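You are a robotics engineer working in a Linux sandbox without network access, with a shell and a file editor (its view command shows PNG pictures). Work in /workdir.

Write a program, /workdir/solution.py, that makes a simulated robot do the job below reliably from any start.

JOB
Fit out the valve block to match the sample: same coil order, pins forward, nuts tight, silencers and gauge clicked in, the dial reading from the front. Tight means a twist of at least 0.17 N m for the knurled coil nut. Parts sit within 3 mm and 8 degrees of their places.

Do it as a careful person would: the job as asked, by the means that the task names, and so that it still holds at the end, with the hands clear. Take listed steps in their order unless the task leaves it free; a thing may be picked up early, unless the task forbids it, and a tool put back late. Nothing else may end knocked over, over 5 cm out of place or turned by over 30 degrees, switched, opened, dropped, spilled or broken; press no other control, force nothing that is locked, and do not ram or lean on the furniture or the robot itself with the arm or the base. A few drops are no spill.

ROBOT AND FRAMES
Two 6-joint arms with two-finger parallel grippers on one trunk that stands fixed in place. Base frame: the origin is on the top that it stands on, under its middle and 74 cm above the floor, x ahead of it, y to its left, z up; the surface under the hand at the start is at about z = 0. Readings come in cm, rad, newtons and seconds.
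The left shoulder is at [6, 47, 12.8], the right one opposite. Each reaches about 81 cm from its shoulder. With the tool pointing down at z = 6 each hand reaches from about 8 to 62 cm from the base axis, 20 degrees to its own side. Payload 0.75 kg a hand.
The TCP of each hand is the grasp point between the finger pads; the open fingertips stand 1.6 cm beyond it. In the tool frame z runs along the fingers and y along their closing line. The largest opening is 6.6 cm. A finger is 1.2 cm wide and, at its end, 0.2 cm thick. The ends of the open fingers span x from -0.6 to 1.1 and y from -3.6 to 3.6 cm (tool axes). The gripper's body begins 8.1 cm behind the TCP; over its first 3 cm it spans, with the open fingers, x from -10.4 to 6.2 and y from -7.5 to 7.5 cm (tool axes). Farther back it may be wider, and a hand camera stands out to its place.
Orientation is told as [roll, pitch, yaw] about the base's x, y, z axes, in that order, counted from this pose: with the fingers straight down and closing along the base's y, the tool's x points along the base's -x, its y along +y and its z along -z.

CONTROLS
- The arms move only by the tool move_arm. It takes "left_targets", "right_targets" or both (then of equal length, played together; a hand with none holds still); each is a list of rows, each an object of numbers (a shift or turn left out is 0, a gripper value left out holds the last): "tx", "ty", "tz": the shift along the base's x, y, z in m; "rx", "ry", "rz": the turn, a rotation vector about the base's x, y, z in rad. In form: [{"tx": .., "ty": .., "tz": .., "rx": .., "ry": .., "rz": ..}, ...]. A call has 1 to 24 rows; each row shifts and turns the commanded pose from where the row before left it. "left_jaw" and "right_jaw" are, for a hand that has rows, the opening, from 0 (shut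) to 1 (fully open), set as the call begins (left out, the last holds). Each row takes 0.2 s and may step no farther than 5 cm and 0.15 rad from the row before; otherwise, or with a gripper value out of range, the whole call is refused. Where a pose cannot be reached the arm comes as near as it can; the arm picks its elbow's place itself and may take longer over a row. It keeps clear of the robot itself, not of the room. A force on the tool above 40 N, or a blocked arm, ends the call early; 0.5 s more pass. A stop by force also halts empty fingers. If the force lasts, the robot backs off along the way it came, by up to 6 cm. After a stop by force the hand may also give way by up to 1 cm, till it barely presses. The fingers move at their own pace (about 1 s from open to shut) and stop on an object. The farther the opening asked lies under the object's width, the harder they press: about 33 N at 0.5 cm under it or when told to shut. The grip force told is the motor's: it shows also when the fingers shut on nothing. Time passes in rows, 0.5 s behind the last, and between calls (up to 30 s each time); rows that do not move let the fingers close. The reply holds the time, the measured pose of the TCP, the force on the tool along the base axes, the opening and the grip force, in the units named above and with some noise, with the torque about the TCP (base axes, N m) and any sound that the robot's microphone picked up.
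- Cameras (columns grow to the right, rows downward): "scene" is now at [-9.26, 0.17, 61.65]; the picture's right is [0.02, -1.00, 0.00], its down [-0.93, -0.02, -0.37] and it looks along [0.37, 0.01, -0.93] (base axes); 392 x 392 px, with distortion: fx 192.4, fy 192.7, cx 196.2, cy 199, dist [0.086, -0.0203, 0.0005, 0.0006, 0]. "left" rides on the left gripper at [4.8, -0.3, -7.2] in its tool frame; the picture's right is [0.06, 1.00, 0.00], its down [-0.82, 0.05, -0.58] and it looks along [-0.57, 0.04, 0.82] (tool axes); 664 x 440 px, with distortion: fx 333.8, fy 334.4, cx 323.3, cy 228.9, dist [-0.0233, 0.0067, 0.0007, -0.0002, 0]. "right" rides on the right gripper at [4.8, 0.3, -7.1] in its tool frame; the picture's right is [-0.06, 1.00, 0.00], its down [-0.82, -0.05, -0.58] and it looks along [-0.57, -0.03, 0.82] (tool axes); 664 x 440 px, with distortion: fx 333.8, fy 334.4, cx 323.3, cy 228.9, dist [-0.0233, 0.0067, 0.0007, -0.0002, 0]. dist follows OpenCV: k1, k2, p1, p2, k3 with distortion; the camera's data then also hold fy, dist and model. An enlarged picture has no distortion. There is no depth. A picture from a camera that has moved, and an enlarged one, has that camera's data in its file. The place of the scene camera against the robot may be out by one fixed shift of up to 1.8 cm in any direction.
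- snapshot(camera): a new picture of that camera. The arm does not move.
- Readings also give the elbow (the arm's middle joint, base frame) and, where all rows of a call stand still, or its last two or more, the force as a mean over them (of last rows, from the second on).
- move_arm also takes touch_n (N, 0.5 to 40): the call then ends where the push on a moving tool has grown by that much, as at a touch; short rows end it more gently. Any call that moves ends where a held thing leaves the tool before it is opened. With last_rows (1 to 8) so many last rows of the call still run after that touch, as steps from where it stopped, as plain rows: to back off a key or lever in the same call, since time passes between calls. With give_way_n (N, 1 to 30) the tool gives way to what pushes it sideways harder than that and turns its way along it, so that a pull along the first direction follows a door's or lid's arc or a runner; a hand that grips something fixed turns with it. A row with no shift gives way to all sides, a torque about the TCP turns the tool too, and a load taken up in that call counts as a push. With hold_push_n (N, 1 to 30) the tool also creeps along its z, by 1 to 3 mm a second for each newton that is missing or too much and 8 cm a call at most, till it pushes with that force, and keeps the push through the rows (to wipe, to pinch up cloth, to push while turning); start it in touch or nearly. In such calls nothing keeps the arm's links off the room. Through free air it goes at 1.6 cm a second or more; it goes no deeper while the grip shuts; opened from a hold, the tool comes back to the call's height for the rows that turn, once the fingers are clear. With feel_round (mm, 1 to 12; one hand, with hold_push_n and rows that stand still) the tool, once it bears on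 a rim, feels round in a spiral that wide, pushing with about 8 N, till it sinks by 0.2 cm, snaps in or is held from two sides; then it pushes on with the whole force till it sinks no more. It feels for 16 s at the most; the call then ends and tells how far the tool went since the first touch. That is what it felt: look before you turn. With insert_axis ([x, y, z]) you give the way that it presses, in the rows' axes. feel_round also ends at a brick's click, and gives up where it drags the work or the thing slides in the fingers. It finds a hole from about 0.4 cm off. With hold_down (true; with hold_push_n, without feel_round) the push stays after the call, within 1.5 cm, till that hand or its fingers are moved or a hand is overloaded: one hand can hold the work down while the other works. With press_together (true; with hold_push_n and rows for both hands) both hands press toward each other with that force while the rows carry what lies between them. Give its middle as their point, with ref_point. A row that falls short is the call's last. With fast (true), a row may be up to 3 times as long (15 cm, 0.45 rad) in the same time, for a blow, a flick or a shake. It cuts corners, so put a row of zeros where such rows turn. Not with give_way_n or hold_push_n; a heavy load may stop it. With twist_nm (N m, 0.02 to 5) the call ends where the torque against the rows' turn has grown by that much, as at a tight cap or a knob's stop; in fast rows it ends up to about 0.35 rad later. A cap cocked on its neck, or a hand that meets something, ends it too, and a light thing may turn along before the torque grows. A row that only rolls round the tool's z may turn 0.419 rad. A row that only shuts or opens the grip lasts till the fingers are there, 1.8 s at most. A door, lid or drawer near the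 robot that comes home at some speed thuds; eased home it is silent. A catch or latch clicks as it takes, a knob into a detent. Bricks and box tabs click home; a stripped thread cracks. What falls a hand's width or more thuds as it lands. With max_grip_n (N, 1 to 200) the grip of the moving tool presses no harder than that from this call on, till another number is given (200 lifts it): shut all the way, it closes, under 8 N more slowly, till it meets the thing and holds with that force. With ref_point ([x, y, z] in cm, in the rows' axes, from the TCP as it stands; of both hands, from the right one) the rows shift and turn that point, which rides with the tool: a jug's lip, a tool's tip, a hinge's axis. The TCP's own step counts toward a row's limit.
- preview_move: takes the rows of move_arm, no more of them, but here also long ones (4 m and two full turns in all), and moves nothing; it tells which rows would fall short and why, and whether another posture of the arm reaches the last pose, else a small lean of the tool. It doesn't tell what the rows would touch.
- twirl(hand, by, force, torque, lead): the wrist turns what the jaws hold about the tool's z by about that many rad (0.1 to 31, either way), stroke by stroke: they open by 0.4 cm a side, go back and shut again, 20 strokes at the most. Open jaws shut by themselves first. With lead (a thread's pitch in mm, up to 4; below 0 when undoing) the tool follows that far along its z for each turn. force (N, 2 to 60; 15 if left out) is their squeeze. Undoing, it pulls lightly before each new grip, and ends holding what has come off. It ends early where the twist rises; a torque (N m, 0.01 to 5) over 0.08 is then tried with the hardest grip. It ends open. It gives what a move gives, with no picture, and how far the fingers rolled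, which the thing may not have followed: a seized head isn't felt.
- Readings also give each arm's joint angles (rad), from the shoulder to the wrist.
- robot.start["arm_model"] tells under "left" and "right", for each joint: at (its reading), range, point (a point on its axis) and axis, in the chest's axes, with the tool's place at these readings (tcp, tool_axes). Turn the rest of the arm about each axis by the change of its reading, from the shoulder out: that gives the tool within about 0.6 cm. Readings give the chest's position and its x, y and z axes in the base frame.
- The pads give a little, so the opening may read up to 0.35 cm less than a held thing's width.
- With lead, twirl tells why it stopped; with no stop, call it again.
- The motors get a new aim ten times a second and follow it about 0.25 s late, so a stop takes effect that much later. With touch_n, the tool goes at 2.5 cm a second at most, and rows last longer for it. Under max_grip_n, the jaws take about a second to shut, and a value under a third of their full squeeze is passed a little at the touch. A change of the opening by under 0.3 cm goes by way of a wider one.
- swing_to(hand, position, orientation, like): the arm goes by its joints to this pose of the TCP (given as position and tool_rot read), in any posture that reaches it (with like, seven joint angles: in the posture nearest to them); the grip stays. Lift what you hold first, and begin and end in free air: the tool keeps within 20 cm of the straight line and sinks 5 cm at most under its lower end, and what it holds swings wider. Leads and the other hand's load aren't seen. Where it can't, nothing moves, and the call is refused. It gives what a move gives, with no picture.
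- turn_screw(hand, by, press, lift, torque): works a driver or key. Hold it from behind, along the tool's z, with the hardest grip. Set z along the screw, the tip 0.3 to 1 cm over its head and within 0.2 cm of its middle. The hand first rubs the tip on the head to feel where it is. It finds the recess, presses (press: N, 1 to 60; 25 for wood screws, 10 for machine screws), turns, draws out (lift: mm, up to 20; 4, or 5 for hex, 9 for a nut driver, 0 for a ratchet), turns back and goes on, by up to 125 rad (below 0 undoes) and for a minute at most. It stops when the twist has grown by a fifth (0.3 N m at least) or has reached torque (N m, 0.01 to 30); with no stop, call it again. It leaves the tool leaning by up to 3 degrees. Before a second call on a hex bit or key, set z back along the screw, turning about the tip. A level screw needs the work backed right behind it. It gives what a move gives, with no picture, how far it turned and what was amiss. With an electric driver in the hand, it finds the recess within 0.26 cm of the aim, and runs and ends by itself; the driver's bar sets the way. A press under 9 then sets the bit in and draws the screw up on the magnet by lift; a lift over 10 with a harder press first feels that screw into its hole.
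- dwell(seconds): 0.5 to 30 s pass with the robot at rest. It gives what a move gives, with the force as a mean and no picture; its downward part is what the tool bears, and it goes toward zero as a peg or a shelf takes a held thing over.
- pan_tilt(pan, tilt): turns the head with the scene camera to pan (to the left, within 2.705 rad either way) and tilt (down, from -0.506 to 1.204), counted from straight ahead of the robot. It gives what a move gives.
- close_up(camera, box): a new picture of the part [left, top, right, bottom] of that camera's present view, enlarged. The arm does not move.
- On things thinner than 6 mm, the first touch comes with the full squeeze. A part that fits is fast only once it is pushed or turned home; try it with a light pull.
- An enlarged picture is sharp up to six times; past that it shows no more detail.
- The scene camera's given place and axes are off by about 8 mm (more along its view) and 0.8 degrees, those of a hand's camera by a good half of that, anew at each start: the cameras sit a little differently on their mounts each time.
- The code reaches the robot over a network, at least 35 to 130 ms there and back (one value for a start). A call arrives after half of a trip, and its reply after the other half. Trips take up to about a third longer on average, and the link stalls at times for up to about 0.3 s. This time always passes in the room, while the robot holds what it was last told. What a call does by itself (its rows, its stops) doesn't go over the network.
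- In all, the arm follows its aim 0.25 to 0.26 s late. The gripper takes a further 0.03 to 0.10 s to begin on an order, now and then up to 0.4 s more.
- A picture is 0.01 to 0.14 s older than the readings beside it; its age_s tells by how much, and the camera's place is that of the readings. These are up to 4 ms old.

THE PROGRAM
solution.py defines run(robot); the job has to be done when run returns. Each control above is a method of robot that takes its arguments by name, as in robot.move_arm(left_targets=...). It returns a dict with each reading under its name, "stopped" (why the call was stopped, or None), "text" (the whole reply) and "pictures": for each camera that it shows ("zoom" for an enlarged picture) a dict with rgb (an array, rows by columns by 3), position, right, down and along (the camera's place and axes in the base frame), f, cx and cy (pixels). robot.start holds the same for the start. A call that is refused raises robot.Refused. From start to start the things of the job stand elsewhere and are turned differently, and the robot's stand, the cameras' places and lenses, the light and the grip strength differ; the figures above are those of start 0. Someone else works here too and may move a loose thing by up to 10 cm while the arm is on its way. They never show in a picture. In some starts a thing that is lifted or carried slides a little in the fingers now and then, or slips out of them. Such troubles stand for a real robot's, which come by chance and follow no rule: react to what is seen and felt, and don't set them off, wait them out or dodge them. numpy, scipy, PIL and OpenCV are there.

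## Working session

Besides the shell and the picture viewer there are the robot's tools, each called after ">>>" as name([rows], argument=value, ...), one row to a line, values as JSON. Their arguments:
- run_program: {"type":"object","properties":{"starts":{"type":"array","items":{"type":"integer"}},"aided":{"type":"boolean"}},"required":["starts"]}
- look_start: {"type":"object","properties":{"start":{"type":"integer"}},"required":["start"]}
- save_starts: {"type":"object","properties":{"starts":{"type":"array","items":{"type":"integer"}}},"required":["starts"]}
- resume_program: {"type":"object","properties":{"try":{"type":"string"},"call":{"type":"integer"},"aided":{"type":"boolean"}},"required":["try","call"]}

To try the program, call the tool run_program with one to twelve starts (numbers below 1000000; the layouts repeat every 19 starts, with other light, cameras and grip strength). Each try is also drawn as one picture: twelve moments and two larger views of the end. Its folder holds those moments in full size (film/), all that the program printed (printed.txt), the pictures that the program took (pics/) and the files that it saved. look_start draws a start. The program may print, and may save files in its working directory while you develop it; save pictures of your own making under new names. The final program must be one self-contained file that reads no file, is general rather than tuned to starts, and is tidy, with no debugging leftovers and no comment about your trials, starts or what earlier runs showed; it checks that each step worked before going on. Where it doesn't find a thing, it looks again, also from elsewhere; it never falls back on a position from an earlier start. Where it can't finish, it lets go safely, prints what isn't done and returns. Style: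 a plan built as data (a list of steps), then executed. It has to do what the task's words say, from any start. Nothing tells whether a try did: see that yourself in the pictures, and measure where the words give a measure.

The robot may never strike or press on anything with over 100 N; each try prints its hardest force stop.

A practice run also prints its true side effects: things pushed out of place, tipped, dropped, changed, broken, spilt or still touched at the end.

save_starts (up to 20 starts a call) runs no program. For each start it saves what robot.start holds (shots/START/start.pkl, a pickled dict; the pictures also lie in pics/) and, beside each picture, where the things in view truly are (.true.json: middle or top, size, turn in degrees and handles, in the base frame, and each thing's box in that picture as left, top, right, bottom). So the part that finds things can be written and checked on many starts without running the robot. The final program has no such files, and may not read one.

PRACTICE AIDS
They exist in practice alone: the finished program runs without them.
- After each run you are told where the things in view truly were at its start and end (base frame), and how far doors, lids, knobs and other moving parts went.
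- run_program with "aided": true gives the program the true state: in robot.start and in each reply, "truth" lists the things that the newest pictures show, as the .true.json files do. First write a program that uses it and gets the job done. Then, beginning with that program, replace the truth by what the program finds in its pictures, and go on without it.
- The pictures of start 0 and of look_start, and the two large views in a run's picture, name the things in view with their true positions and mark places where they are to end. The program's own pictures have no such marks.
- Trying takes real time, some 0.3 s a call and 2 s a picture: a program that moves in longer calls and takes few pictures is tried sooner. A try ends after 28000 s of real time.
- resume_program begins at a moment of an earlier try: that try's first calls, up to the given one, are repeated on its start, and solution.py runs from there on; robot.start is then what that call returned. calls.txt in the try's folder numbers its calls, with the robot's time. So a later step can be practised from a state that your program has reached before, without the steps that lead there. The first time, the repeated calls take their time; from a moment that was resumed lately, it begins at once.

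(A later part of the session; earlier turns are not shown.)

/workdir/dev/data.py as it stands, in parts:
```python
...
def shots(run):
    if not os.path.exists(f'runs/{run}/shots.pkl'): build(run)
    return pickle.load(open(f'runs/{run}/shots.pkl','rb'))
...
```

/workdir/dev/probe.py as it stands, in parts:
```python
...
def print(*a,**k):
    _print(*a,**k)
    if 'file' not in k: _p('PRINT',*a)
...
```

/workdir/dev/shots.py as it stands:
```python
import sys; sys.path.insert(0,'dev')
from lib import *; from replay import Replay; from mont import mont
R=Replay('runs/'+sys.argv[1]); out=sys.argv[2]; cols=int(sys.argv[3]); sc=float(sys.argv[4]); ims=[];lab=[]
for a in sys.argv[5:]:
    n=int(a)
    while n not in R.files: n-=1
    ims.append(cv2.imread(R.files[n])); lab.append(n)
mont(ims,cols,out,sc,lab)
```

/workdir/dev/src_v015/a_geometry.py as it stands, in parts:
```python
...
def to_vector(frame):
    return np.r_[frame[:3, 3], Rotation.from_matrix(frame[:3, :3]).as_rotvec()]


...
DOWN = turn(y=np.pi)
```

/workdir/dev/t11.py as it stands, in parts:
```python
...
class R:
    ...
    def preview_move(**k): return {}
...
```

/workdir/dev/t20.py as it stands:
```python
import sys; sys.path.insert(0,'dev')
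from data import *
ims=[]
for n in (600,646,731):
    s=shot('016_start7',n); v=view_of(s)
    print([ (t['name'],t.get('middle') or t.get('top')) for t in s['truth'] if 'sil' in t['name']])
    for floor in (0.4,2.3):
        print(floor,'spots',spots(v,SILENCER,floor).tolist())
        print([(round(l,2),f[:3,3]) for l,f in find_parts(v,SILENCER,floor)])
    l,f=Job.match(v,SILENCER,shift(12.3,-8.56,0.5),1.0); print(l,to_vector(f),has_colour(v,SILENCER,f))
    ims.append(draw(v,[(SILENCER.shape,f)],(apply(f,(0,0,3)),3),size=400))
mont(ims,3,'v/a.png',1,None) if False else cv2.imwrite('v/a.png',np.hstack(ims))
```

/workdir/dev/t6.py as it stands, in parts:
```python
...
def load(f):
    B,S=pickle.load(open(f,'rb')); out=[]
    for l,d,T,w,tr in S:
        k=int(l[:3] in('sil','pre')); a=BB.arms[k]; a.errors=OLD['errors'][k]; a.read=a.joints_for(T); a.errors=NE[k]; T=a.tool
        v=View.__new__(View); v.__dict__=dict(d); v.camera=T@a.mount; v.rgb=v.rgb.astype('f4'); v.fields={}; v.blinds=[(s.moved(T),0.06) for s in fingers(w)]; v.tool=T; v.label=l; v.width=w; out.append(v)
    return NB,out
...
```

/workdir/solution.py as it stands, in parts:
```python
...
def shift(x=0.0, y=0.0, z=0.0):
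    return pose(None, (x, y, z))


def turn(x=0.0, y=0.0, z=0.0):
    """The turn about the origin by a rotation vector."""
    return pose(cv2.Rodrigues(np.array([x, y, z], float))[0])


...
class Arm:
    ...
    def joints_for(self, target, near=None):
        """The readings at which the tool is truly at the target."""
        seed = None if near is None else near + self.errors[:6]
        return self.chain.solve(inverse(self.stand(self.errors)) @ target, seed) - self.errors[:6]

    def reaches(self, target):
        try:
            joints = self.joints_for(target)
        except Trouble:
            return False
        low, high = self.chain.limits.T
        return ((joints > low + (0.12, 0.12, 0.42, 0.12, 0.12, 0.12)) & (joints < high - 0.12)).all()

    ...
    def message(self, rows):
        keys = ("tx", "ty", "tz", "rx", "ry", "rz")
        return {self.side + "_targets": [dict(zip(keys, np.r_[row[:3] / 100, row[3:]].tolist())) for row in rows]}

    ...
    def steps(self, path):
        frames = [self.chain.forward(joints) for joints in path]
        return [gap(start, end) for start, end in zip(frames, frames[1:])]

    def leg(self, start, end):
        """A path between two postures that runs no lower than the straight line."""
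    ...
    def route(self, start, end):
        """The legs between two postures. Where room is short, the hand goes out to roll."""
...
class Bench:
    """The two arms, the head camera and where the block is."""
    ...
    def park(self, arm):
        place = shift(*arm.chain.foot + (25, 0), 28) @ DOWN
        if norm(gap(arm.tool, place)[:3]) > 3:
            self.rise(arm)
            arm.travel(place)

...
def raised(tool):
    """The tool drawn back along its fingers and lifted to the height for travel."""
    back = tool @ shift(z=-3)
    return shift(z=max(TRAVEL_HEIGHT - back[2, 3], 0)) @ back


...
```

```bash
cd /workdir && grep -v "      roll\|  sight (" runs/016_start3/trace.txt | cut -c1-220 | grep -n "" | sed -n '/middle nut on/,$p' | head -70
```

```text
48:462 perform (middle nut on) cpu 102
49:465   inspect (nut, [ 1.04 25.17 0.5 0. 0. 0. ]) -> (, [ 0.68 25. 0.87 -0.72 0.41 -3.1 ])
50:465   survey nut(3,28) nut(1,25) gau(5,-24) sil(5,-18) sil(5,-13) sil(18,11 L) sil(39,-26 L)
51:466   next_move (nut, [ 0.68 25. 0.87 -0.72 0.41 -3.1 ]) -> (left, [ 0. 0. 1.9 -0. -0. -112.51], [ 19.09 7.12 8.2 0. 0. 113.49])
52:470   sight TROUBLE the nut is not as it should be
53:470 PRINT middle nut on: the nut is not as it should be
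54:470 recover () cpu 105
55:483   survey nut(6,24) nut(4,28) gau(5,-24) sil(5,-18) sil(5,-13) sil(39,-26 L)
56:486   inspect (nut, [ 6.3 24.1 0.5 0. 0. 0. ]) -> (, [ 6.1 23.96 0.76 -0.95 0.17 2.34])
57:486   survey nut(6,24) nut(4,28) gau(5,-24) sil(5,-18) sil(5,-13) sil(39,-26 L)
58:487   next_move (nut, [ 6.1 23.96 0.76 -0.95 0.17 2.34]) -> (left, [ 0. 0. 1.9 -0. -0. -90.01], [19.09 7.12 8.2 0. 0. 90.99])
59:505     load like 0.42 swung 0.48 held [-0.09 0.01 -1.99 0.07 0.24 89.93] change [-0.02 0.01 0.05 0.23 0.07 -0.02]
60:505     aim [-0.02 -0.01 -0. 0.07 0.1 0.02]
61:515       push to z 10.59 off [ 0.19 -0.35 0.75] F [-1. 0.9 14. ] w 2.31
62:517     load like 0.44 swung 0.51 held [-0.11 0.01 -1.95 0.67 0.03 89.98] change [ 0.03 0. -0.04 -0.52 0.25 -0.05]
63:517     aim [ 0. 0.01 -0.01 -0.06 -0.06 -0.04]
64:521       push to z 10.55 off [-0.02 -0. 0.34] F [ 0.1 -0.7 11.6] w 2.31
65:524     confirm 0.73 [-0.01 0.02 0.69 0.19 -0.53 -1.85]
66:524 perform (middle nut tight) cpu 124
67:530   free_roll (left) -> (-2.80, 2.80)
68:572    TEXT move_arm ['stopped in row 17 (left hand): the torque grew by the amount asked; the commanded pose is now the measured one']
69:591     confirm 0.63 [ 0.02 0.02 -0.01 0.57 -0.88 5.26]
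70:591 perform (right nut on) cpu 125
71:594   inspect (nut, [ 3.69 28.12 0.5 0. 0. 0. ]) -> (, [ 3.43 27.9 0.64 -2.06 1.07 3.7 ])
72:594   survey nut(3,28) gau(5,-24) sil(5,-18) sil(5,-13) sil(39,-26 L)
73:595   next_move (nut, [ 3.43 27.9 0.64 -2.06 1.07 3.7 ]) -> (left, [ 0. 0. 1.9 -0. -0. -112.51], [ 19.17 1.92 8.2 0. 0. 113.49])
74:610     load like 0.49 swung 0.49 held [ -0.04 -0.01 -1.88 -0.32 1.18 113. ] change [-0.04 -0.01 0.06 0.09 0.18 -0.12]
75:610     aim [0. 0. 0. 0. 0. 0.]
76:615       push to z 10.48 off [ 0.05 -0.15 0.62] F [-0.1 2.4 11.8] w 2.24
77:617     load like 0.46 swung 0.48 held [ -0.06 -0.01 -1.86 -0.06 1.01 113. ] change [ 0.02 0. -0.02 -0.24 0.1 0. ]
78:617     aim [0. 0. 0. 0. 0. 0.]
79:622       push to z 10.46 off [ 0.01 -0.16 0.67] F [ 0.7 0.1 15. ] w 2.24
80:624     load like 0.44 swung 0.49 held [ -0.06 -0.01 -1.85 0.08 1.04 112.93] change [-0. 0. -0.01 -0.04 0.11 0.07]
81:624     aim [0. 0. 0. 0. 0. 0.]
82:631       push to z 10.45 off [ 0.13 -0.12 0.62] F [-0.3 -1.5 13.9] w 2.24
83:633     load like 0.44 swung 0.48 held [ -0.07 -0. -1.85 0.39 0.86 113.02] change [ 0.01 0.01 -0.01 -0.27 0.14 -0.08]
84:633     aim [ 0. 0.03 -0. 0.06 0.04 -0.02]
85:638       push to z 10.44 off [-0.03 -0.09 0.61] F [-0.5 -0.3 15.4] w 2.24
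86:639    TEXT move_arm ['stopped in row 5 (left hand): the held thing left the tool; the commanded pose is now the measured one']
87:639 PRINT right nut on: the left arm was stopped: stopped in row 5 (left hand): the held thing left the tool; the commanded pose is now the measured one
88:639 recover () cpu 129
89:652   survey gau(5,-24) sil(5,-18) sil(5,-13)
90:725   survey nut(8,27) nut(40,10) sil(4,-18 L) gau(6,-24) nut(25,7) nut(9,12) sil(6,-18) sil(8,14 L)
91:730   inspect (nut, [ 7.51 26.76 0.5 0. 0. 0. ]) -> (, None)
92:733   inspect (nut, [39.76 10.48 0.5 0. 0. 0. ]) -> (, None)
93:736   inspect (nut, [24.68 7.21 0.5 0. 0. 0. ]) -> (, None)
94:739   inspect (nut, [ 9.16 12.14 0.5 0. 0. 0. ]) -> (, None)
95:739 PRINT right nut on: no nut is to be found
96:739 recover () cpu 174
97:751   survey gau(5,-24) sil(5,-18) sil(5,-13)
98:824   survey nut(8,27) nut(25,7) sil(4,-18 L) nut(25,45) gau(6,-24) sil(8,12 L) sil(5,-18)
99:829   inspect (nut, [ 7.87 26.54 0.5 0. 0. 0. ]) -> (, None)
100:832   inspect (nut, [24.71 7.48 0.5 0. 0. 0. ]) -> (, None)
101:835   inspect (nut, [24.79 45.29 0.5 0. 0. 0. ]) -> (, None)
102:835 PRINT right nut on: no nut is to be found
103:835 recover () cpu 223
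104:847   survey gau(5,-24) sil(5,-18) sil(5,-13) sil(39,-26 L)
105:920   survey nut(8,26) sil(4,-18 L) nut(25,7) sil(8,12 L) gau(5,-24) sil(5,-18)
106:925   inspect (nut, [ 7.68 25.98 0.5 0. 0. 0. ]) -> (, None)
107:928   inspect (nut, [24.69 7.41 0.5 0. 0. 0. ]) -> (, None)
108:928 PRINT right nut on: no nut is to be found
109:928 recover () cpu 273
110:940   survey gau(5,-24) sil(5,-18) sil(5,-13)
111:1013   survey nut(8,26) sil(4,-18 L) nut(25,7) gau(6,-24) sil(8,14 L) sil(6,-18)
112:1018   inspect (nut, [ 7.67 26.19 0.5 0. 0. 0. ]) -> (, None)
113:1021   inspect (nut, [24.85 7.48 0.5 0. 0. 0. ]) -> (, None)
114:1021 PRINT right nut on: no nut is to be found
115:1021 recover () cpu 322
116:1024 perform (left silencer in) cpu 322
117:1033   survey gau(5,-24) sil(5,-18) sil(5,-13)
```

```bash
cd /workdir && grep -v "      roll" runs/016_start3/trace.txt | cut -c1-220 | awk '$1>=591 && $1<=640'; cat > dev/t21.py <<'EOF'
import sys; sys.path.insert(0,'dev')
from data import *
run=sys.argv[1]; a,b=int(sys.argv[2]),int(sys.argv[3]); key=sys.argv[4]
for s in shots(run):
    if a<=s['n']<=b:
        print(s['n'],'tool',to_vector(s['tool']@DOWN)[:3],'w',s['width'],[{k:v for k,v in t.items() if k not in('box','size','name','boxes')} for t in s['truth'] or [] if key in t['name']])
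EOF
python dev/t21.py 016_start3 591 640 nut | cut -c1-420; python dev/shots.py 016_start3 v/a.png 4 0.6 594 599 601 603 610 617 624 633
```

```text
591     confirm 0.63 [ 0.02 0.02 -0.01 0.57 -0.88 5.26]
591 perform (right nut on) cpu 125
594   inspect (nut, [ 3.69 28.12 0.5 0. 0. 0. ]) -> (, [ 3.43 27.9 0.64 -2.06 1.07 3.7 ])
594   survey nut(3,28) gau(5,-24) sil(5,-18) sil(5,-13) sil(39,-26 L)
595   next_move (nut, [ 3.43 27.9 0.64 -2.06 1.07 3.7 ]) -> (left, [ 0. 0. 1.9 -0. -0. -112.51], [ 19.17 1.92 8.2 0. 0. 113.49])
599   sight (left, nut) -> [ 3.42 27.88 0.66 -2.25 0.41 3.71]
601   sight (left, nut) -> [ 3.42 27.89 0.72 -1.42 0.39 3.71]
603   sight (left, nut) -> [ 3.42 27.92 0.76 -0.84 1.03 3.7 ]
610     load like 0.49 swung 0.49 held [ -0.04 -0.01 -1.88 -0.32 1.18 113. ] change [-0.04 -0.01 0.06 0.09 0.18 -0.12]
610     aim [0. 0. 0. 0. 0. 0.]
615       push to z 10.48 off [ 0.05 -0.15 0.62] F [-0.1 2.4 11.8] w 2.24
617     load like 0.46 swung 0.48 held [ -0.06 -0.01 -1.86 -0.06 1.01 113. ] change [ 0.02 0. -0.02 -0.24 0.1 0. ]
617     aim [0. 0. 0. 0. 0. 0.]
622       push to z 10.46 off [ 0.01 -0.16 0.67] F [ 0.7 0.1 15. ] w 2.24
624     load like 0.44 swung 0.49 held [ -0.06 -0.01 -1.85 0.08 1.04 112.93] change [-0. 0. -0.01 -0.04 0.11 0.07]
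624     aim [0. 0. 0. 0. 0. 0.]
631       push to z 10.45 off [ 0.13 -0.12 0.62] F [-0.3 -1.5 13.9] w 2.24
633     load like 0.44 swung 0.48 held [ -0.07 -0. -1.85 0.39 0.86 113.02] change [ 0.01 0.01 -0.01 -0.27 0.14 -0.08]
633     aim [ 0. 0.03 -0. 0.06 0.04 -0.02]
638       push to z 10.44 off [-0.03 -0.09 0.61] F [-0.5 -0.3 15.4] w 2.24
639    TEXT move_arm ['stopped in row 5 (left hand): the held thing left the tool; the commanded pose is now the measured one']
639 PRINT right nut on: the left arm was stopped: stopped in row 5 (left hand): the held thing left the tool; the commanded pose is now the measured one
639 recover () cpu 129
591 tool [19.208  6.831 14.492] w 4.25 [{'centre': [18.5, 12.2, 8.9], 'yaw': -26.0, 'tilt': 0, 'foot_top_z': [8.2, 9.6]}, {'centre': [3.2, 28.1, 1.5], 'yaw': 149.0, 'tilt': 0, 'foot_top_z': [0.8, 2.2]}, {'centre': [18.5, 7.0, 8.9], 'yaw': -43.0, 'tilt': 0, 'foot_top_z': [8.2, 9.6]}]
594 tool [ 3.737 28.262 15.595] w 4.25 [{'centre': [18.5, 12.2, 8.9], 'yaw': -26.0, 'tilt': 0, 'foot_top_z': [8.2, 9.6]}, {'centre': [3.2, 28.1, 1.5], 'yaw': 149.0, 'tilt': 0, 'foot_top_z': [0.8, 2.2]}, {'centre': [18.5, 7.0, 8.9], 'yaw': -43.0, 'tilt': 0, 'foot_top_z': [8.2, 9.6]}]
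599 tool [ 3.567 27.961  5.624] w 3.84 [{'centre': [18.5, 12.2, 8.9], 'yaw': -26.0, 'tilt': 0, 'foot_top_z': [8.2, 9.6]}, {'centre': [3.2, 28.1, 1.5], 'yaw': 149.0, 'tilt': 0, 'foot_top_z': [0.8, 2.2]}, {'centre': [18.5, 7.0, 8.9], 'yaw': -43.0, 'tilt': 0, 'foot_top_z': [8.2, 9.6]}]
601 tool [ 3.546 27.891  3.472] w 3.84 [{'centre': [18.5, 12.2, 8.9], 'yaw': -26.0, 'tilt': 0, 'foot_top_z': [8.2, 9.6]}, {'centre': [3.2, 28.1, 1.5], 'yaw': 149.0, 'tilt': 0, 'foot_top_z': [0.8, 2.2]}, {'centre': [18.5, 7.0, 8.9], 'yaw': -43.0, 'tilt': 0, 'foot_top_z': [8.2, 9.6]}]
603 tool [ 3.394 27.964  2.63 ] w 3.84 [{'centre': [18.5, 12.2, 8.9], 'yaw': -26.0, 'tilt': 0, 'foot_top_z': [8.2, 9.6]}, {'centre': [3.2, 28.1, 1.5], 'yaw': 149.0, 'tilt': 0, 'foot_top_z': [0.8, 2.2]}, {'centre': [18.5, 7.0, 8.9], 'yaw': -43.0, 'tilt': 0, 'foot_top_z': [8.2, 9.6]}]
610 tool [19.159  2.004 13.203] w 2.24 [{'centre': [18.5, 12.2, 8.9], 'yaw': -26.0, 'tilt': 0, 'foot_top_z': [8.2, 9.6]}, {'centre': [18.4, 1.9, 12.1], 'yaw': -102.0, 'tilt': 2, 'foot_top_z': [11.3, 12.8]}, {'centre': [18.5, 7.0, 8.9], 'yaw': -43.0, 'tilt': 0, 'foot_top_z': [8.2, 9.6]}]
617 tool [19.317  1.843 13.29 ] w 2.24 [{'centre': [18.5, 12.2, 8.9], 'yaw': -26.0, 'tilt': 0, 'foot_top_z': [8.2, 9.6]}, {'centre': [18.5, 1.7, 12.2], 'yaw': -102.0, 'tilt': 1, 'foot_top_z': [11.5, 12.9]}, {'centre': [18.5, 7.0, 8.9], 'yaw': -43.0, 'tilt': 0, 'foot_top_z': [8.2, 9.6]}]
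624 tool [19.164  2.113 13.512] w 2.24 [{'centre': [18.5, 12.2, 8.9], 'yaw': -26.0, 'tilt': 0, 'foot_top_z': [8.2, 9.6]}, {'centre': [18.4, 2.0, 12.4], 'yaw': -102.0, 'tilt': 2, 'foot_top_z': [11.7, 13.2]}, {'centre': [18.5, 7.0, 8.9], 'yaw': -43.0, 'tilt': 0, 'foot_top_z': [8.2, 9.6]}]
633 tool [19.414  1.97  13.39 ] w 2.24 [{'centre': [18.5, 12.2, 8.9], 'yaw': -26.0, 'tilt': 0, 'foot_top_z': [8.2, 9.6]}, {'centre': [18.7, 1.8, 12.3], 'yaw': -102.0, 'tilt': 1, 'foot_top_z': [11.6, 13.0]}, {'centre': [18.5, 7.0, 8.9], 'yaw': -43.0, 'tilt': 0, 'foot_top_z': [8.2, 9.6]}]
```

View /workdir/v/a.png

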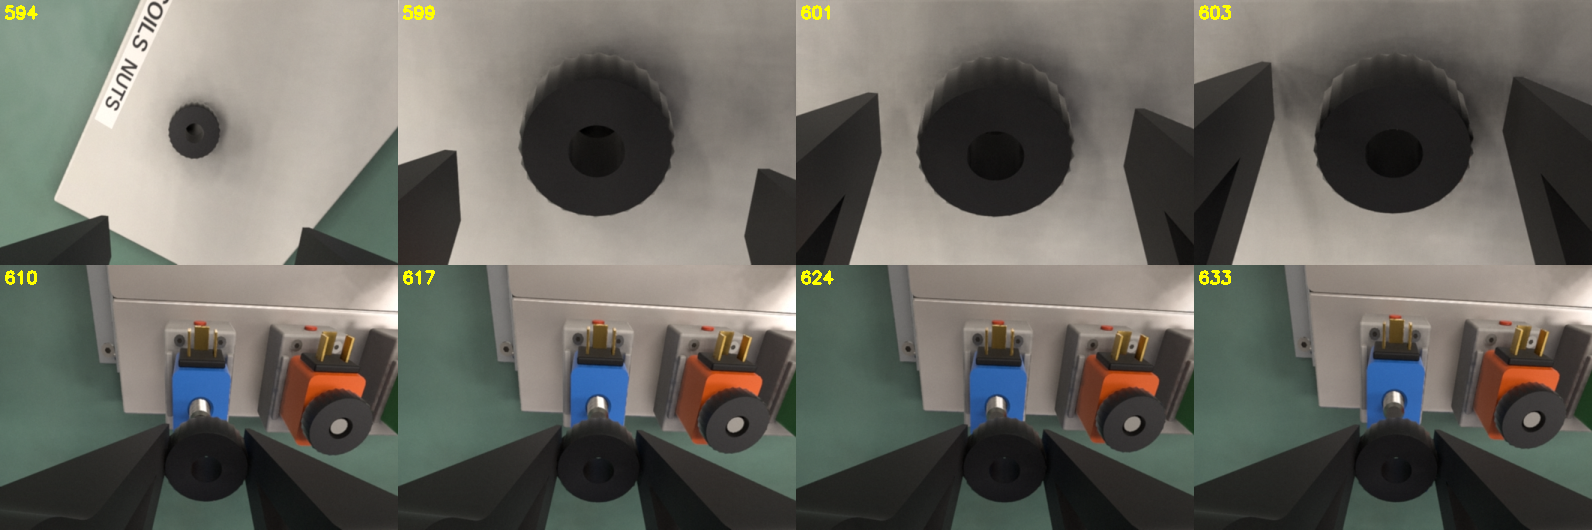

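```bash
cd /workdir && for s in 1 2 3 5 6 7 8 9 10 11 12 16; do echo "== $s"; awk '/perform \(.* nut on/{p=1; printf "%s | ", $3} /perform \(.*(tight|in|coil on)\)/{if(p) print ""; p=0} p&&/push to/{sub(/.*off /,""); printf "%s  ", $0} p&&/aim/{ if ($0 ~ /\[0\. 0\. 0\. 0/) printf "(noaim) "}' runs/016_start$s/trace.txt | cut -c1-330; done
```

```text
== 1
(left | [ 0.03 -0.01 0.29] F [-1.3 1.2 10.6] w 2.25  
(middle | [ 0.05 -0. 0.31] F [ 0.9 -1.3 13.2] w 2.25  
(right | (noaim) [ 0.09 -0.2 0.74] F [ 4.1 -10.2 5.7] w 2.27  [ 0.08 -0.16 0.99] F [ 1. -3. 14.7] w 2.27  [ 0.02 -0.01 0.29] F [ 1.4 -3. 9.5] w 2.27  
== 2
(left | [ 0.06 -0.02 0.34] F [ 2.2 -2. 12.5] w 2.23  
(middle | [ 0.04 -0. 0.28] F [ 3.3 -6.7 11.4] w 2.26  
(right | [0.03 0.04 0.05] F [0.3 2. 7.2] w 2.28  (noaim) [ 0.03 -0.03 0.27] F [ 0.6 3.2 10.1] w 2.28  
== 3
(left | [-0.03 -0.01 0.34] F [-0.3 1.1 11.7] w 2.24  
(middle | [ 0.19 -0.35 0.75] F [-1. 0.9 14. ] w 2.31  [-0.02 -0. 0.34] F [ 0.1 -0.7 11.6] w 2.31  
(right | (noaim) [ 0.05 -0.15 0.62] F [-0.1 2.4 11.8] w 2.24  (noaim) [ 0.01 -0.16 0.67] F [ 0.7 0.1 15. ] w 2.24  (noaim) [ 0.13 -0.12 0.62] F [-0.3 -1.5 13.9] w 2.24  [-0.03 -0.09 0.61] F [-0.5 -0.3 15.4] w 2.24  
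== 5
(left | [0.01 0.02 0.32] F [ 0.7 -2.1 8.9] w 2.29  
(middle | [0.01 0.04 0.34] F [ 4.4 -4.3 11.9] w 2.21  
(right | [0.02 0.04 0.01] F [ 0.5 -0.1 5. ] w 2.24  (noaim) [ 0.03 -0.02 0.29] F [-0.6 1.2 12.1] w 2.24  
== 6
(left | [-0.01 0.01 0.31] F [-0.5 1.1 12.8] w 2.24  
(middle | [ 0. -0.01 0.31] F [ 0.2 -0.7 11.4] w 2.28  
(right | [ 0. -0.01 0.33] F [ 1.5 -3.5 12.1] w 2.26  
== 7
(left | [0.03 0.01 0.31] F [ 2.4 -2.3 13. ] w 2.27  
(middle | [ 0. -0.02 0.33] F [ 0.7 -1.4 15.3] w 2.24  
(right | [0.02 0.03 0.29] F [-1.8 4.6 7.9] w 2.27  
== 8
(left | [ 0.05 -0.02 0.22] F [ 0.5 -0.3 10.3] w 2.2  
(middle | [ 0.03 -0.02 0.32] F [ 0.5 -2.2 12.7] w 2.24  
(right | [0.04 0.03 0.29] F [ 1.6 -2.2 13.1] w 2.24  
== 9
(left | (noaim) [ 0.06 -0.02 0.32] F [ 0. 3.7 16.4] w 2.27  
(middle | [0.01 0.05 0.31] F [ 1.8 -0.3 13.8] w 2.27  
(right | [-0.01 0.03 0.3 ] F [ 1.6 -2.9 12.7] w 2.27  
== 10
(left | [-0.01 -0. 0.33] F [-1. 1.4 12.7] w 2.29  
(middle | [0.04 0.03 0.28] F [-0.3 0.4 9.7] w 2.22  
== 11
(left | [ 0.01 -0. 0.3 ] F [-0.7 -0.1 13.1] w 2.23  
(middle | [-0.01 0.02 0.31] F [ 5.5 -13.1 3.7] w 2.29  
(right | [-0.1 -0.04 0.07] F [ 0. -0.5 2.6] w 2.23  [ 0.03 -0. 0.27] F [0.9 2.8 9.8] w 2.23  
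== 12
(left | [ 0.11 -0.04 0.49] F [ 1.1 -0.8 4.9] w 2.23  
(middle | [-0.02 0.01 0.32] F [-1.3 -0.9 13.1] w 2.23  
(right | (noaim) [0.05 0.02 0.27] F [ 0.6 -0.7 6.6] w 2.3  
== 16
(left | [ 0.03 -0.03 0.3 ] F [ 0. 0.8 11.3] w 2.28  
(middle | [0.06 0.01 0.27] F [-0.4 1.8 12.5] w 2.26  
(right | (noaim) [ 0.03 -0.01 0.32] F [ 0.8 17.5 4.2] w 2.28  
```

```bash
cd /workdir && for s in 1 2 3 5 6 7 8 9 10 11 12 16; do echo "== $s"; awk '/perform \(.*(coil on|in)\)/{if(p) print ""; p=1; printf "%s %s| ", $3,$4} /perform \(.*nut/{if(p) print ""; p=0} p&&/push to/{sub(/.*off /,""); sub(/ w .*/,""); n=split($0,a,"F"); gsub(/[\[\]]/,"",a[2]); m=split(a[2],f," "); printf "%s%s ", a[1],f[3]} p&&/snap/{printf "SNAP "} p&&/aim/{ if ($0 ~ /\[0\. 0\. 0\. 0/) printf "(noaim) "; else printf "(aim) "}' runs/016_start$s/trace.txt | cut -c1-250; echo; done
```

```text
== 1
(left coil| (aim) [-0.06 0.06 -0.03] 1.8 [0.01 0.04 0.1 ] 7. 
(middle coil| (aim) [-0. -0.08 0.73] 9.7 (aim) [ 0.01 -0.04 0.19] 2.7 [ 0. -0.03 0.24] 3.2 [-0.01 -0.02 0.43] 9.1 
(right coil| (aim) [-0.06 -0.01 0.06] 1. [-0.04 0.05 0.11] 8. 
(left silencer| (aim) [ 0.01 -0.05 0.12] 3.1 [-0.06 -0.04 0.29] 2. [ 0.02 -0.04 0.33] 1.3 SNAP [ 0.03 -0. 0.47] 7.3 
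(right silencer| (aim) [-0.01 0.03 -0.05] 3.2 SNAP [ 0.03 0.02 -0.04] 5.6 
(gauge in)| (noaim) [-0.01 -0.05 0.02] 3.4 SNAP [ 0.03 -0. -0.02] 7.3 

== 2
(left coil| (aim) [ 0.01 -0.06 -0.06] 1.9 [ 0.02 -0.03 0.14] 10.2 
(middle coil| (aim) [-0.02 0. -0.26] 1.7 [ 0.03 -0.01 0.15] 11.4 
(right coil| (aim) [0.04 0.02 0.14] 7.5 (aim) [ 0.06 0.05 -0.13] 2.8 [0.03 0.03 0.06] 8.6 
(left silencer| (aim) [-0.02 0.02 -0.06] 4.6 SNAP [ 0.01 -0.04 -0.05] 5.8 
(right silencer| (aim) [ 0. 0. -0.01] 2.3 [0.02 0.03 0.11] 6.9 SNAP [0. 0. 0.28] 12.7 
(gauge in)| (aim) [ 0.01 -0.02 0.22] 2.6 [ 0. -0.02 0.25] 2.7 [ 0.01 -0.01 0.31] 2.7 [ 0.02 -0. 0.54] 6.5 SNAP [ 0.01 -0.03 0.72] 13.8 

== 3
(left coil| (aim) [-0.01 0.07 0.06] 2.6 [-0.01 -0.02 0.06] 6.5 
(middle coil| (aim) [0.04 0.03 0.02] 2.7 [-0. 0.03 0.04] 6.1 
(right coil| (aim) [ 0.05 -0.06 0.65] 11.7 (aim) [ 0.02 -0.06 0.62] 13. (aim) [0.09 0.08 0.12] 1.5 [0.11 0.04 0.15] 2.6 
(left silencer| (aim) [-0.03 -0.03 -0.02] 3.7 SNAP [ 0.01 -0.03 -0.02] 3.3 
(right silencer| (aim) [-0.04 0.05 0.03] 1.2 SNAP [ 0.03 0.05 -0.02] 3.6 
(gauge in)| (aim) [ 0.01 -0.05 0.01] 2.8 [-0. -0.06 0.07] 5.8 SNAP [ 0.01 -0. 0.24] 5.9 

== 5
(left coil| (aim) [0.06 0.04 0.02] 2.6 [0.06 0.01 0. ] 8.8 
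(middle coil| (aim) [ 0.04 -0.02 0.14] 2.1 [0.05 0.01 0.11] 3. 
(right coil| (aim) [0.01 0.12 0.07] 4.9 (aim) [-0.05 0.05 -0.13] 1.7 [0.04 0.04 0.13] 9.2 
(left silencer| (aim) [-0. -0.06 0.01] 3.2 [-0.01 -0.07 0.09] 3.4 [-0. 0.03 0.3 ] 3.3 SNAP [ 0.03 -0.01 0.5 ] 12.8 
(right silencer| (aim) [0.02 0.03 0.02] 2.7 [0.04 0.08 0.09] 4.1 SNAP [-0.01 0.02 0.24] 13.4 
(gauge in)| (noaim) [ 0.01 0.02 -0.03] 3. SNAP [ 0. -0.01 -0.01] 8.4 

== 6
(left coil| (aim) [-0. -0.01 -0.04] 3.6 [0.04 0. 0.08] 12.3 
(middle coil| (aim) [-0.03 -0.01 0.14] 1.4 [ 0.02 -0.03 0.19] 2.7 
(right coil| (aim) [ 0.04 -0.04 -0.02] 2. [ 0.04 -0.02 0.13] 2.6 
(left silencer| (aim) [0.03 0.15 0.62] 9.6 (aim) [-0.02 -0.02 0.01] 3.4 [ 0.04 -0.04 0.09] 4.4 [0.02 0.01 0.34] 4.8 SNAP [-0. -0.01 0.52] 14.6 
(right silencer| (aim) [-0.01 0.03 0.11] 3. [0.06 0.01 0.16] 3.2 [-0.03 -0.01 0.24] 5.4 SNAP [0.03 0. 0.41] 9.7 
(gauge in)| (aim) [-0.08 0.02 0.05] 3.2 [-0.05 0.04 0.09] 4.5 SNAP [0.01 0.01 0.23] 9.1 

== 7
(left coil| (aim) [ 0.03 -0.02 -0.07] 2.5 [ 0.05 -0.05 0.09] 8.1 
(middle coil| (aim) [-0.03 0.02 0.01] 2.1 [-0.02 0.02 0.1 ] 9.6 
(right coil| (aim) [-0.16 -0.05 0.29] 2. [-0.04 -0.01 0.53] 4.5 [-0.04 0.01 0.49] 4.4 
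(left silencer| (aim) [-0.02 0.03 0.46] 3.9 [-0.03 0.02 0.48] 3.7 [-0.01 -0.04 0.34] 1.5 [-0.01 0.01 0.56] 4.6 SNAP [-0.01 -0.03 0.72] 6.2 
(right silencer| 
(gauge in)| (aim) [-0.02 -0.02 0.03] 2. [-0.03 -0.04 0.12] 3.3 SNAP [-0.01 -0. 0.23] 6.7 

== 8
(left coil| (aim) [ 0.04 -0.01 0.11] 2.6 [ 0.03 -0.04 0.11] 2.6 
(middle coil| (aim) [ 0.02 0.02 -0.1 ] 0.1 [-0.01 -0.05 0.14] 8.1 
(right coil| (aim) [ 0.01 -0.04 -0.18] 2. [-0.02 -0.02 0.1 ] 11.7 
(left silencer| (aim) [-0.02 -0.03 0.02] 1.2 [-0. 0.01 0.15] 2.5 [-0. 0.02 0.35] 5.1 SNAP [-0.01 0.02 0.5 ] 9.7 
(right silencer| (aim) [-0.02 0.05 0.09] 2.2 [0.03 0.05 0.09] 2.9 SNAP [0. 0.03 0.22] 11.2 
(gauge in)| (aim) [ 0. 0.02 -0.15] 2.9 [-0.01 0.07 0.05] 5.1 SNAP [0.02 0.01 0.22] -0.3 

== 9
(left coil| (aim) [-0.07 -0.01 0.16] 2.1 [-0.02 0.07 0.36] 3.4 [-0.01 0.06 0.39] 9.8 
(middle coil| (aim) [ 0.04 -0.02 0.06] 2.9 [ 0. -0.01 0.09] 5.8 
(right coil| (aim) [-0.01 0.05 0.13] 2.2 [ 0.02 -0. 0.13] 3.3 
(left silencer| (aim) [-0.07 -0.02 0.17] 3.4 [-0. -0.05 0.07] 4.8 SNAP [ 0.01 -0.02 0.21] 10.2 
(right silencer| (aim) [0. 0.03 0.32] 3.2 [0.01 0.05 0.25] 2.5 [0.01 0.03 0.32] 5.5 SNAP [-0.03 0.04 0.49] 10.8 
(gauge in)| (aim) [0.11 0.09 0.66] 12.8 (aim) [0.04 0.03 0.11] 3.5 [0.03 0.02 0.13] 2. [0. 0. 0.36] -2. SNAP [ 0.05 -0.01 0.5 ] 9.2 

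== 10
(left coil| (aim) [-0.02 0.01 0.12] 2.7 [ 0.01 -0.02 0.08] 3.2 
(middle coil| (aim) [ 0.02 -0.02 -0.06] 2.1 [ 0.03 -0.05 0.11] 8.7 
(right coil| 
(left silencer| (aim) [0.04 0.14 0.54] 10.5 (aim) [0.02 0.03 0.14] 2.8 [0.02 0.03 0.15] 2.6 [0.01 0.13 0.4 ] 2.8 SNAP [0.01 0.04 0.51] 12.7 
(right silencer| (aim) [-0.01 -0.03 -0.11] 3.4 SNAP [-0.01 -0. -0.06] 8.5 
(gauge in)| (aim) [0.07 0.16 0.76] 10.4 (aim) [0. 0.12 0.67] 12.6 (aim) [0.07 0.15 0.63] 12.5 (aim) [-0.02 0.02 0.63] 13.9 (aim) [ 0.05 -0.07 0.22] 3.5 [ 0.05 -0.05 0.18] 4.2 SNAP [ 0.08 -0.07 0.23] 9.2 

== 11
(left coil| (aim) [ 0.04 0.01 -0.17] 1.9 [ 0.06 -0.04 0.01] 6.2 
(middle coil| (aim) [ 0.07 0.03 -0.05] 0.5 [0.08 0.06 0.04] 11.2 
(right coil| (aim) [0.23 0.09 0.07] 6.7 (aim) [0.02 0.04 0.04] 2.9 [0.01 0.02 0.08] 8.2 
(left silencer| (aim) [-0.06 -0.07 -0.05] 2. [-0.05 -0.07 0.23] 3.1 [-0.02 0.01 0.33] 1.9 SNAP [-0.04 -0.01 0.48] 12.4 
(right silencer| (aim) [ 0.02 0. -0. ] 2.9 SNAP [-0. -0. -0.04] 3. 
(gauge in)| (aim) [0.04 0.07 0.62] 9.7 (aim) [-0.02 -0.05 0.06] 2.5 [ 0.02 -0.04 0.11] 2.3 SNAP [-0. -0.03 0.23] 7.7 

== 12
(left coil| (aim) [ 0.02 0.05 -0.15] 1.4 [0.01 0.03 0.03] 10.1 
(middle coil| (aim) [-0.08 0.03 0.01] 1.7 [-0.02 -0.01 0.11] 8.6 
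(right coil| (aim) [0.02 0.09 0.1 ] 3.3 [0.02 0.06 0.27] 1.9 [0.01 0.05 0.47] 7.8 
(left silencer| (aim) [ 0. -0.02 -0.07] 2.2 [0.02 0.05 0.1 ] 4.4 SNAP [0. 0.01 0.25] 8.7 
(right silencer| (aim) [-0.01 0.12 0.57] 12.4 (aim) [-0. 0.09 0.65] 11.2 (aim) [ 0.05 -0. -0.1 ] 2.9 [ 0.03 -0.02 0.09] 3. SNAP [0.01 0.02 0.25] 10.2 
(gauge in)| (aim) [0.01 0. 0.01] 2.1 [-0.02 0.03 0.09] 5.7 SNAP [-0.02 0.01 0.24] 10.4 

== 16
(left coil| (aim) [0.01 0.03 0.04] 2.4 [-0.02 0.01 0.28] 8.4 
(middle coil| (aim) [-0.03 -0.07 -0. ] 1.8 [-0.07 0. 0.22] 8.7 
(right coil| (aim) [ 0.02 -0.01 -0.31] 2.2 [0.08 0.02 0.11] 13.2 
(left silencer| (aim) [-0.04 0.02 0.01] 2.8 [-0.05 0.06 0.08] 5. [ 0.03 -0.04 0.34] 1.6 SNAP [-0.01 0. 0.5 ] 13.1 
(right silencer| (aim) [-0.05 0.04 -0.07] 3.5 [-0.03 0.05 0.06] 4.2 SNAP [-0.02 -0.01 0.22] 4.4 
(gauge in)| (noaim) [ 0.05 -0.04 0.06] 2.2 SNAP [0.02 0. 0.01] 10.3 
```

```bash
cd /workdir && python dev/t20.py > /dev/null; grep -v "      roll" runs/016_start10/trace.txt | cut -c1-220 | sed -n '/right coil on/,$p' | head -14; python - <<'EOF'
import pickle,collections
d=pickle.load(open('/workdir/runs/016_start10/log.pkl','rb'))
c=collections.Counter()
for i,(n,k,r) in enumerate(d['log'][:700]):
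    if n=='preview_move' and 'fall short' in r['text']:
        c[r['text'][:60]]+=1
        if sum(c.values())<6 or i%60==0: print(i,r['text'][:500])
EOF
```

```text
133 perform (right coil on) cpu 53
136   inspect (coil, [ 9.09 34.89 0.5 0. 0. 18. ]) -> (, [ 9.07 34.84 0.8 -0.18 -0.11 19.95])
136   survey coi(9,35) nut(4,28) nut(5,23) gau(14,-27) nut(1,33) sil(22,-18) sil(24,-14) sil(43,-19 L)
601   next_move TROUBLE neither hand can take the coil to its place
601 PRINT right coil on: neither hand can take the coil to its place
601 recover () cpu 152
613   survey coi(9,35) gau(14,-27) nut(1,33) nut(4,28) nut(6,23) sil(22,-18) sil(24,-14) sil(43,-19 L)
616   inspect (coil, [ 9.09 34.89 0.5 0. 0. 18. ]) -> (, [ 9.06 34.85 0.78 -0.21 -0.05 20.06])
616   survey coi(9,35) nut(4,28) sil(3,23 L) gau(14,-27) nut(1,33) nut(6,23) sil(22,-18) sil(24,-14) sil(43,-19 L)
1081   next_move TROUBLE neither hand can take the coil to its place
1081 PRINT right coil on: neither hand can take the coil to its place
1081 recover () cpu 263
1093   survey coi(9,35) gau(14,-27) nut(4,28) nut(1,33) nut(6,23) sil(22,-18) sil(24,-14)
1096   inspect (coil, [ 9.09 34.89 0.5 0. 0. 18. ]) -> (, [ 9.05 34.83 0.76 -0.09 -0.01 20.07])
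136 left hand would fall short: row 12, 13 (row 12: the arm would meet the robot's body; short by 5.1 cm and 0.0 rad; another posture of the arm reaches the last pose)
137 left hand would fall short: row 12, 13 (row 12: the arm would meet the robot's body; short by 5.1 cm and 0.0 rad; another posture of the arm reaches the last pose)
138 left hand would fall short: row 12, 13 (row 12: the arm would meet the robot's body; short by 5.1 cm and 0.0 rad; another posture of the arm reaches the last pose)
139 left hand would fall short: row 12, 13 (row 12: the arm would meet the robot's body; short by 5.1 cm and 0.0 rad; another posture of the arm reaches the last pose)
140 left hand would fall short: row 12, 13 (row 12: the arm would meet the robot's body; short by 5.1 cm and 0.0 rad; another posture of the arm reaches the last pose)
180 left hand would fall short: row 10, 11 (row 10: the arm would meet the robot's body; short by 4.4 cm and 0.017 rad; another posture of the arm reaches the last pose)
240 left hand would fall short: row 8, 9 (row 8: the arm would meet the robot's body; short by 5.1 cm and 0.0 rad; another posture of the arm reaches the last pose)
300 left hand would fall short: row 9, 10 (row 9: the arm would meet the robot's body; short by 5.2 cm and 0.0 rad; another posture of the arm reaches the last pose)
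360 left hand would fall short: row 8, 9 (row 8: the arm would meet the robot's body; short by 7.7 cm and 0.0 rad; another posture of the arm reaches the last pose)
420 left hand would fall short: row 9, 10 (row 9: the arm would meet the robot's body; short by 4.8 cm and 0.0 rad; another posture of the arm reaches the last pose)
480 left hand would fall short: row 9, 10 (row 9: the arm would meet the robot's body; short by 6.2 cm and 0.0 rad; another posture of the arm reaches the last pose)
540 left hand would fall short: row 10, 11 (row 10: the arm would meet the robot's body; short by 6.5 cm and 0.0 rad; another posture of the arm reaches the last pose)
600 left hand would fall short: row 11, 12 (row 11: the arm would meet the robot's body; short by 7.9 cm and 0.0 rad; another posture of the arm reaches the last pose)
660 left hand would fall short: row 10, 11 (row 10: the arm would meet the robot's body; short by 4.4 cm and 0.017 rad; another posture of the arm reaches the last pose)
```

View /workdir/v/a.png

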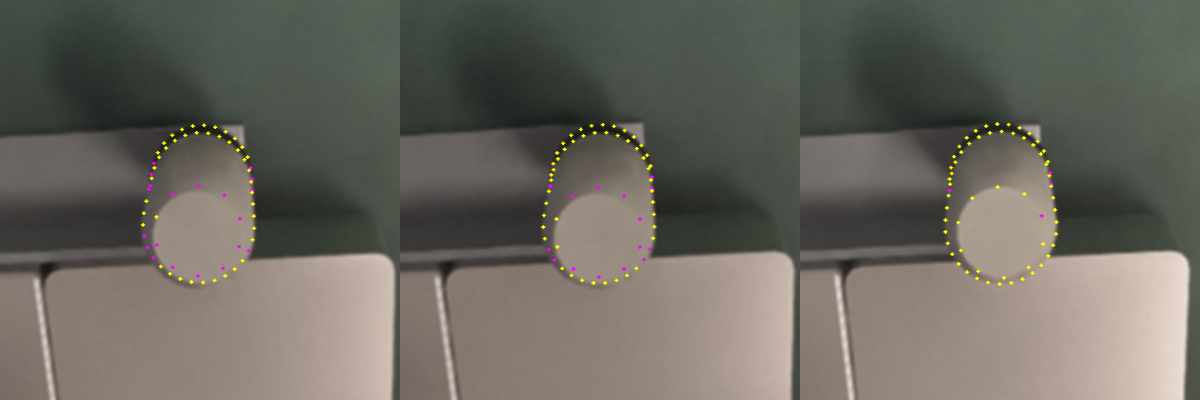

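```bash
cd /workdir && cat src/[a-z]_*.py > solution.py && cat >> solution.py <<'EOF'

import re
def run(robot):
    b=Bench(robot); arm=b.arms[0]; b.park(arm)
    print(arm.chain.limits, arm.chain.points)
    def test(tool):
        if not (arm.reaches(tool) and arm.reaches(raised(tool))): return '  R '
        stops=[arm.read,arm.joints_for(raised(tool)),arm.joints_for(tool)]
        legs=[leg for pair in zip(stops,stops[1:]) for leg in arm.route(*pair)]
        stride=sum(map(len,legs))//(24-len(legs))+1
        path=[arm.command]+[j for leg in legs for j in leg[::-stride][::-1]]
        t=robot.preview_move(**arm.message(arm.steps(path)))['text']
        if 'fall short' not in t: return '  . '
        m=re.search(r'short by ([\d.]+)',t); return '%4.1f'%float(m.group(1))
    for bearing in (-76,-20):
        for lean in (0,0.2,0.4):
            print('bearing',bearing,'lean',lean,'yaw rel. radial 0,30..330')
            for r in (8,9.5,11,12.5,14,15.5):
                a=np.radians(bearing)
                print('%5.1f'%r,' '.join(test(shift(*arm.chain.foot,2.9)@turn(z=a)@shift(r)@turn(y=lean)@turn(z=np.radians(y))@DOWN) for y in range(0,360,30)))
EOF
```

```text
(no output)
```

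>>> run_program(starts=[10], aided=true)

```text
start 10: the program ran to its end; ended at 43 s after 398 calls; force stops 0; side effects: none; picture: runs/017_start10/film.png
truly, at the start (base frame, cm): green valve coil middle [9.4, 29.3, 2.3], turned -7.0 degrees; orange valve coil middle [11.7, 24.7, 2.3], turned -80.0 degrees; blue valve coil middle [8.9, 34.6, 2.3], turned -70.0 degrees; knurled coil nut middle [1.2, 33.3, 1.5], turned 51.0 degrees; knurled coil nut middle [4.5, 28.0, 1.5], turned -74.0 degrees; knurled coil nut middle [5.9, 23.0, 1.5], turned -74.0 degrees; silencer middle [24.4, -14.3, 3.2], turned -125.0 degrees; silencer middle [21.8, -18.0, 3.2], turned -125.0 degrees; pressure gauge middle [14.5, -27.2, 2.0], turned -148.0 degrees; kit board middle [7.4, 28.8, 0.4], turned -74.0 degrees; kit board middle [20.5, -18.9, 1.1], turned -125.0 degrees; green parts bin middle [50.5, -23.0, 3.8], turned -88.0 degrees
truly, at the end (base frame, cm): green valve coil middle [9.4, 29.3, 2.3], turned -7.0 degrees; orange valve coil middle [11.7, 24.7, 2.3], turned -80.0 degrees; blue valve coil middle [8.9, 34.6, 2.3], turned -70.0 degrees; knurled coil nut middle [1.2, 33.3, 1.5], turned 51.0 degrees; knurled coil nut middle [4.5, 28.0, 1.5], turned -74.0 degrees; knurled coil nut middle [5.9, 23.0, 1.5], turned -74.0 degrees; silencer middle [24.4, -14.3, 3.2], turned -125.0 degrees; silencer middle [21.8, -18.0, 3.2], turned -125.0 degrees; pressure gauge middle [14.5, -27.2, 2.0], turned -148.0 degrees; kit board middle [7.4, 28.8, 0.4], turned -74.0 degrees; kit board middle [20.5, -18.9, 1.1], turned -125.0 degrees; green parts bin middle [50.5, -23.0, 3.8], turned -88.0 degrees
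.6  3.1  1.3  1.4  0.7
 11.0  0.6  2.2  0.7  0.7  3.2  3.0   R   2.6  3.1  0.9  0.9  0.7
 12.5  1.6  1.7  2.2  0.7  3.2  5.6   R   5.3  2.6  0.9  0.9  2.1
 14.0   .   0.9  2.4  0.7  0.7  3.6   R   3.0  4.7  0.5  0.6  1.0
 15.5   .   1.0  2.4  0.3  3.0  1.3   R   0.7  2.7  2.6  0.4  1.5
bearing -76 lean 0.2 yaw rel. radial 0,30..330
  8.0  0.7  1.0  0.4  0.6  0.6  2.8   R   3.5  4.7  0.6  0.6  1.9
  9.5  0.7  2.2  2.2  2.3  2.7  0.6   R   7.2  2.6  2.6  0.3  0.4
 11.0  2.0  2.1  2.2  2.3  2.7  0.5   R   6.9  2.4  2.6  0.3  0.4
 12.5   .   1.5  1.8  2.3  2.6  4.8   R   4.2  1.9  2.4  2.4  1.3
 14.0   .   1.5  1.4  1.5  3.8  2.0   R   1.5  3.4  1.2  1.4  1.3
 15.5   .    .   0.3   .    .    .    R    .    .    .   0.6   . 
bearing -76 lean 0.4 yaw rel. radial 0,30..330
  8.0  0.7  1.3  1.6  1.8  4.0  0.7   R   1.2  3.6  1.7  2.0  0.9
  9.5  0.7  2.0  1.8  1.6  2.2  2.6   R   2.2  2.0  1.8  2.0  2.3
 11.0  0.4  1.8  1.7  1.6  2.2  2.3   R   1.9  1.9  1.8  2.0  2.3
 12.5   .   0.6  1.1  1.6  1.9  3.5   R   2.9  1.3  1.7  1.7  2.4
 14.0   .    .   1.8  1.6  1.6   .    R    .   1.5  1.3  1.7   . 
 15.5   .    .    .    .    .    .    R    .    .    .    .    . 
bearing -20 lean 0 yaw rel. radial 0,30..330
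  8.0  0.6  2.2  3.3  1.6  9.6  8.2   R   8.0  9.3  1.6  3.6  0.8
  9.5  0.6  0.6  0.6  1.8  3.2  2.5   R   2.7  2.8  1.5  1.4  0.4
 11.0  0.4  0.6  0.6  0.4  2.7  2.5   R   2.7  2.8  0.4  2.3  0.4
 12.5  1.9  0.7  2.3  2.3  2.7  6.4   R   5.0  2.7  2.3  2.3  0.4
 14.0   .   2.2  2.0  2.3  2.5  3.9   R   2.6  1.3  2.3  2.3  2.0
 15.5   .    .   1.4  2.1  4.3  1.8   R    .   3.8  2.1  2.0  1.6
bearing -20 lean 0.2 yaw rel. radial 0,30..330
  8.0  0.6  0.7  0.4  0.6  5.0  2.6   R   2.9  4.6  0.6  0.7  2.0
  9.5  0.4  0.4  2.3  2.2  2.2  7.2   R   0.3  2.4  2.0  2.3  2.3
 11.0  2.3  2.3  2.3  2.0  2.1  7.1   R   6.9  2.4  2.2  2.0  2.3
 12.5  0.6  1.8  2.0  1.9  2.1  2.0   R   3.5  2.1  1.9  2.0  2.3
 14.0   .   0.5  1.6  1.9  1.8  2.7   R   0.6  4.8  1.9  1.9  2.4
 15.5   .    .   2.0  0.4  3.0   .    R    .   2.2  0.4  0.4   . 
bearing -20 lean 0.4 yaw rel. radial 0,30..330
  8.0  0.6  1.0  1.6  1.8  4.0  0.6   R   1.0  3.5  1.8  1.9  0.9
  9.5  0.4  0.6  1.7  1.3  1.6  2.0   R   2.2  1.8  1.3  1.6  2.0
 11.0  2.3  1.9  1.7  1.3  1.6  2.0   R   1.7  1.8  1.3  1.4  2.0
 12.5   .   1.9  1.4  1.2  1.6  1.4   R   2.0  1.5  1.2  1.4  1.7
 14.0   .    .   0.4  1.0  0.7  0.5   R    .   3.7  1.0  1.0  2.3
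 15.5   .    .    .    .   1.0   .    R    .    .    .   0.9   .
```

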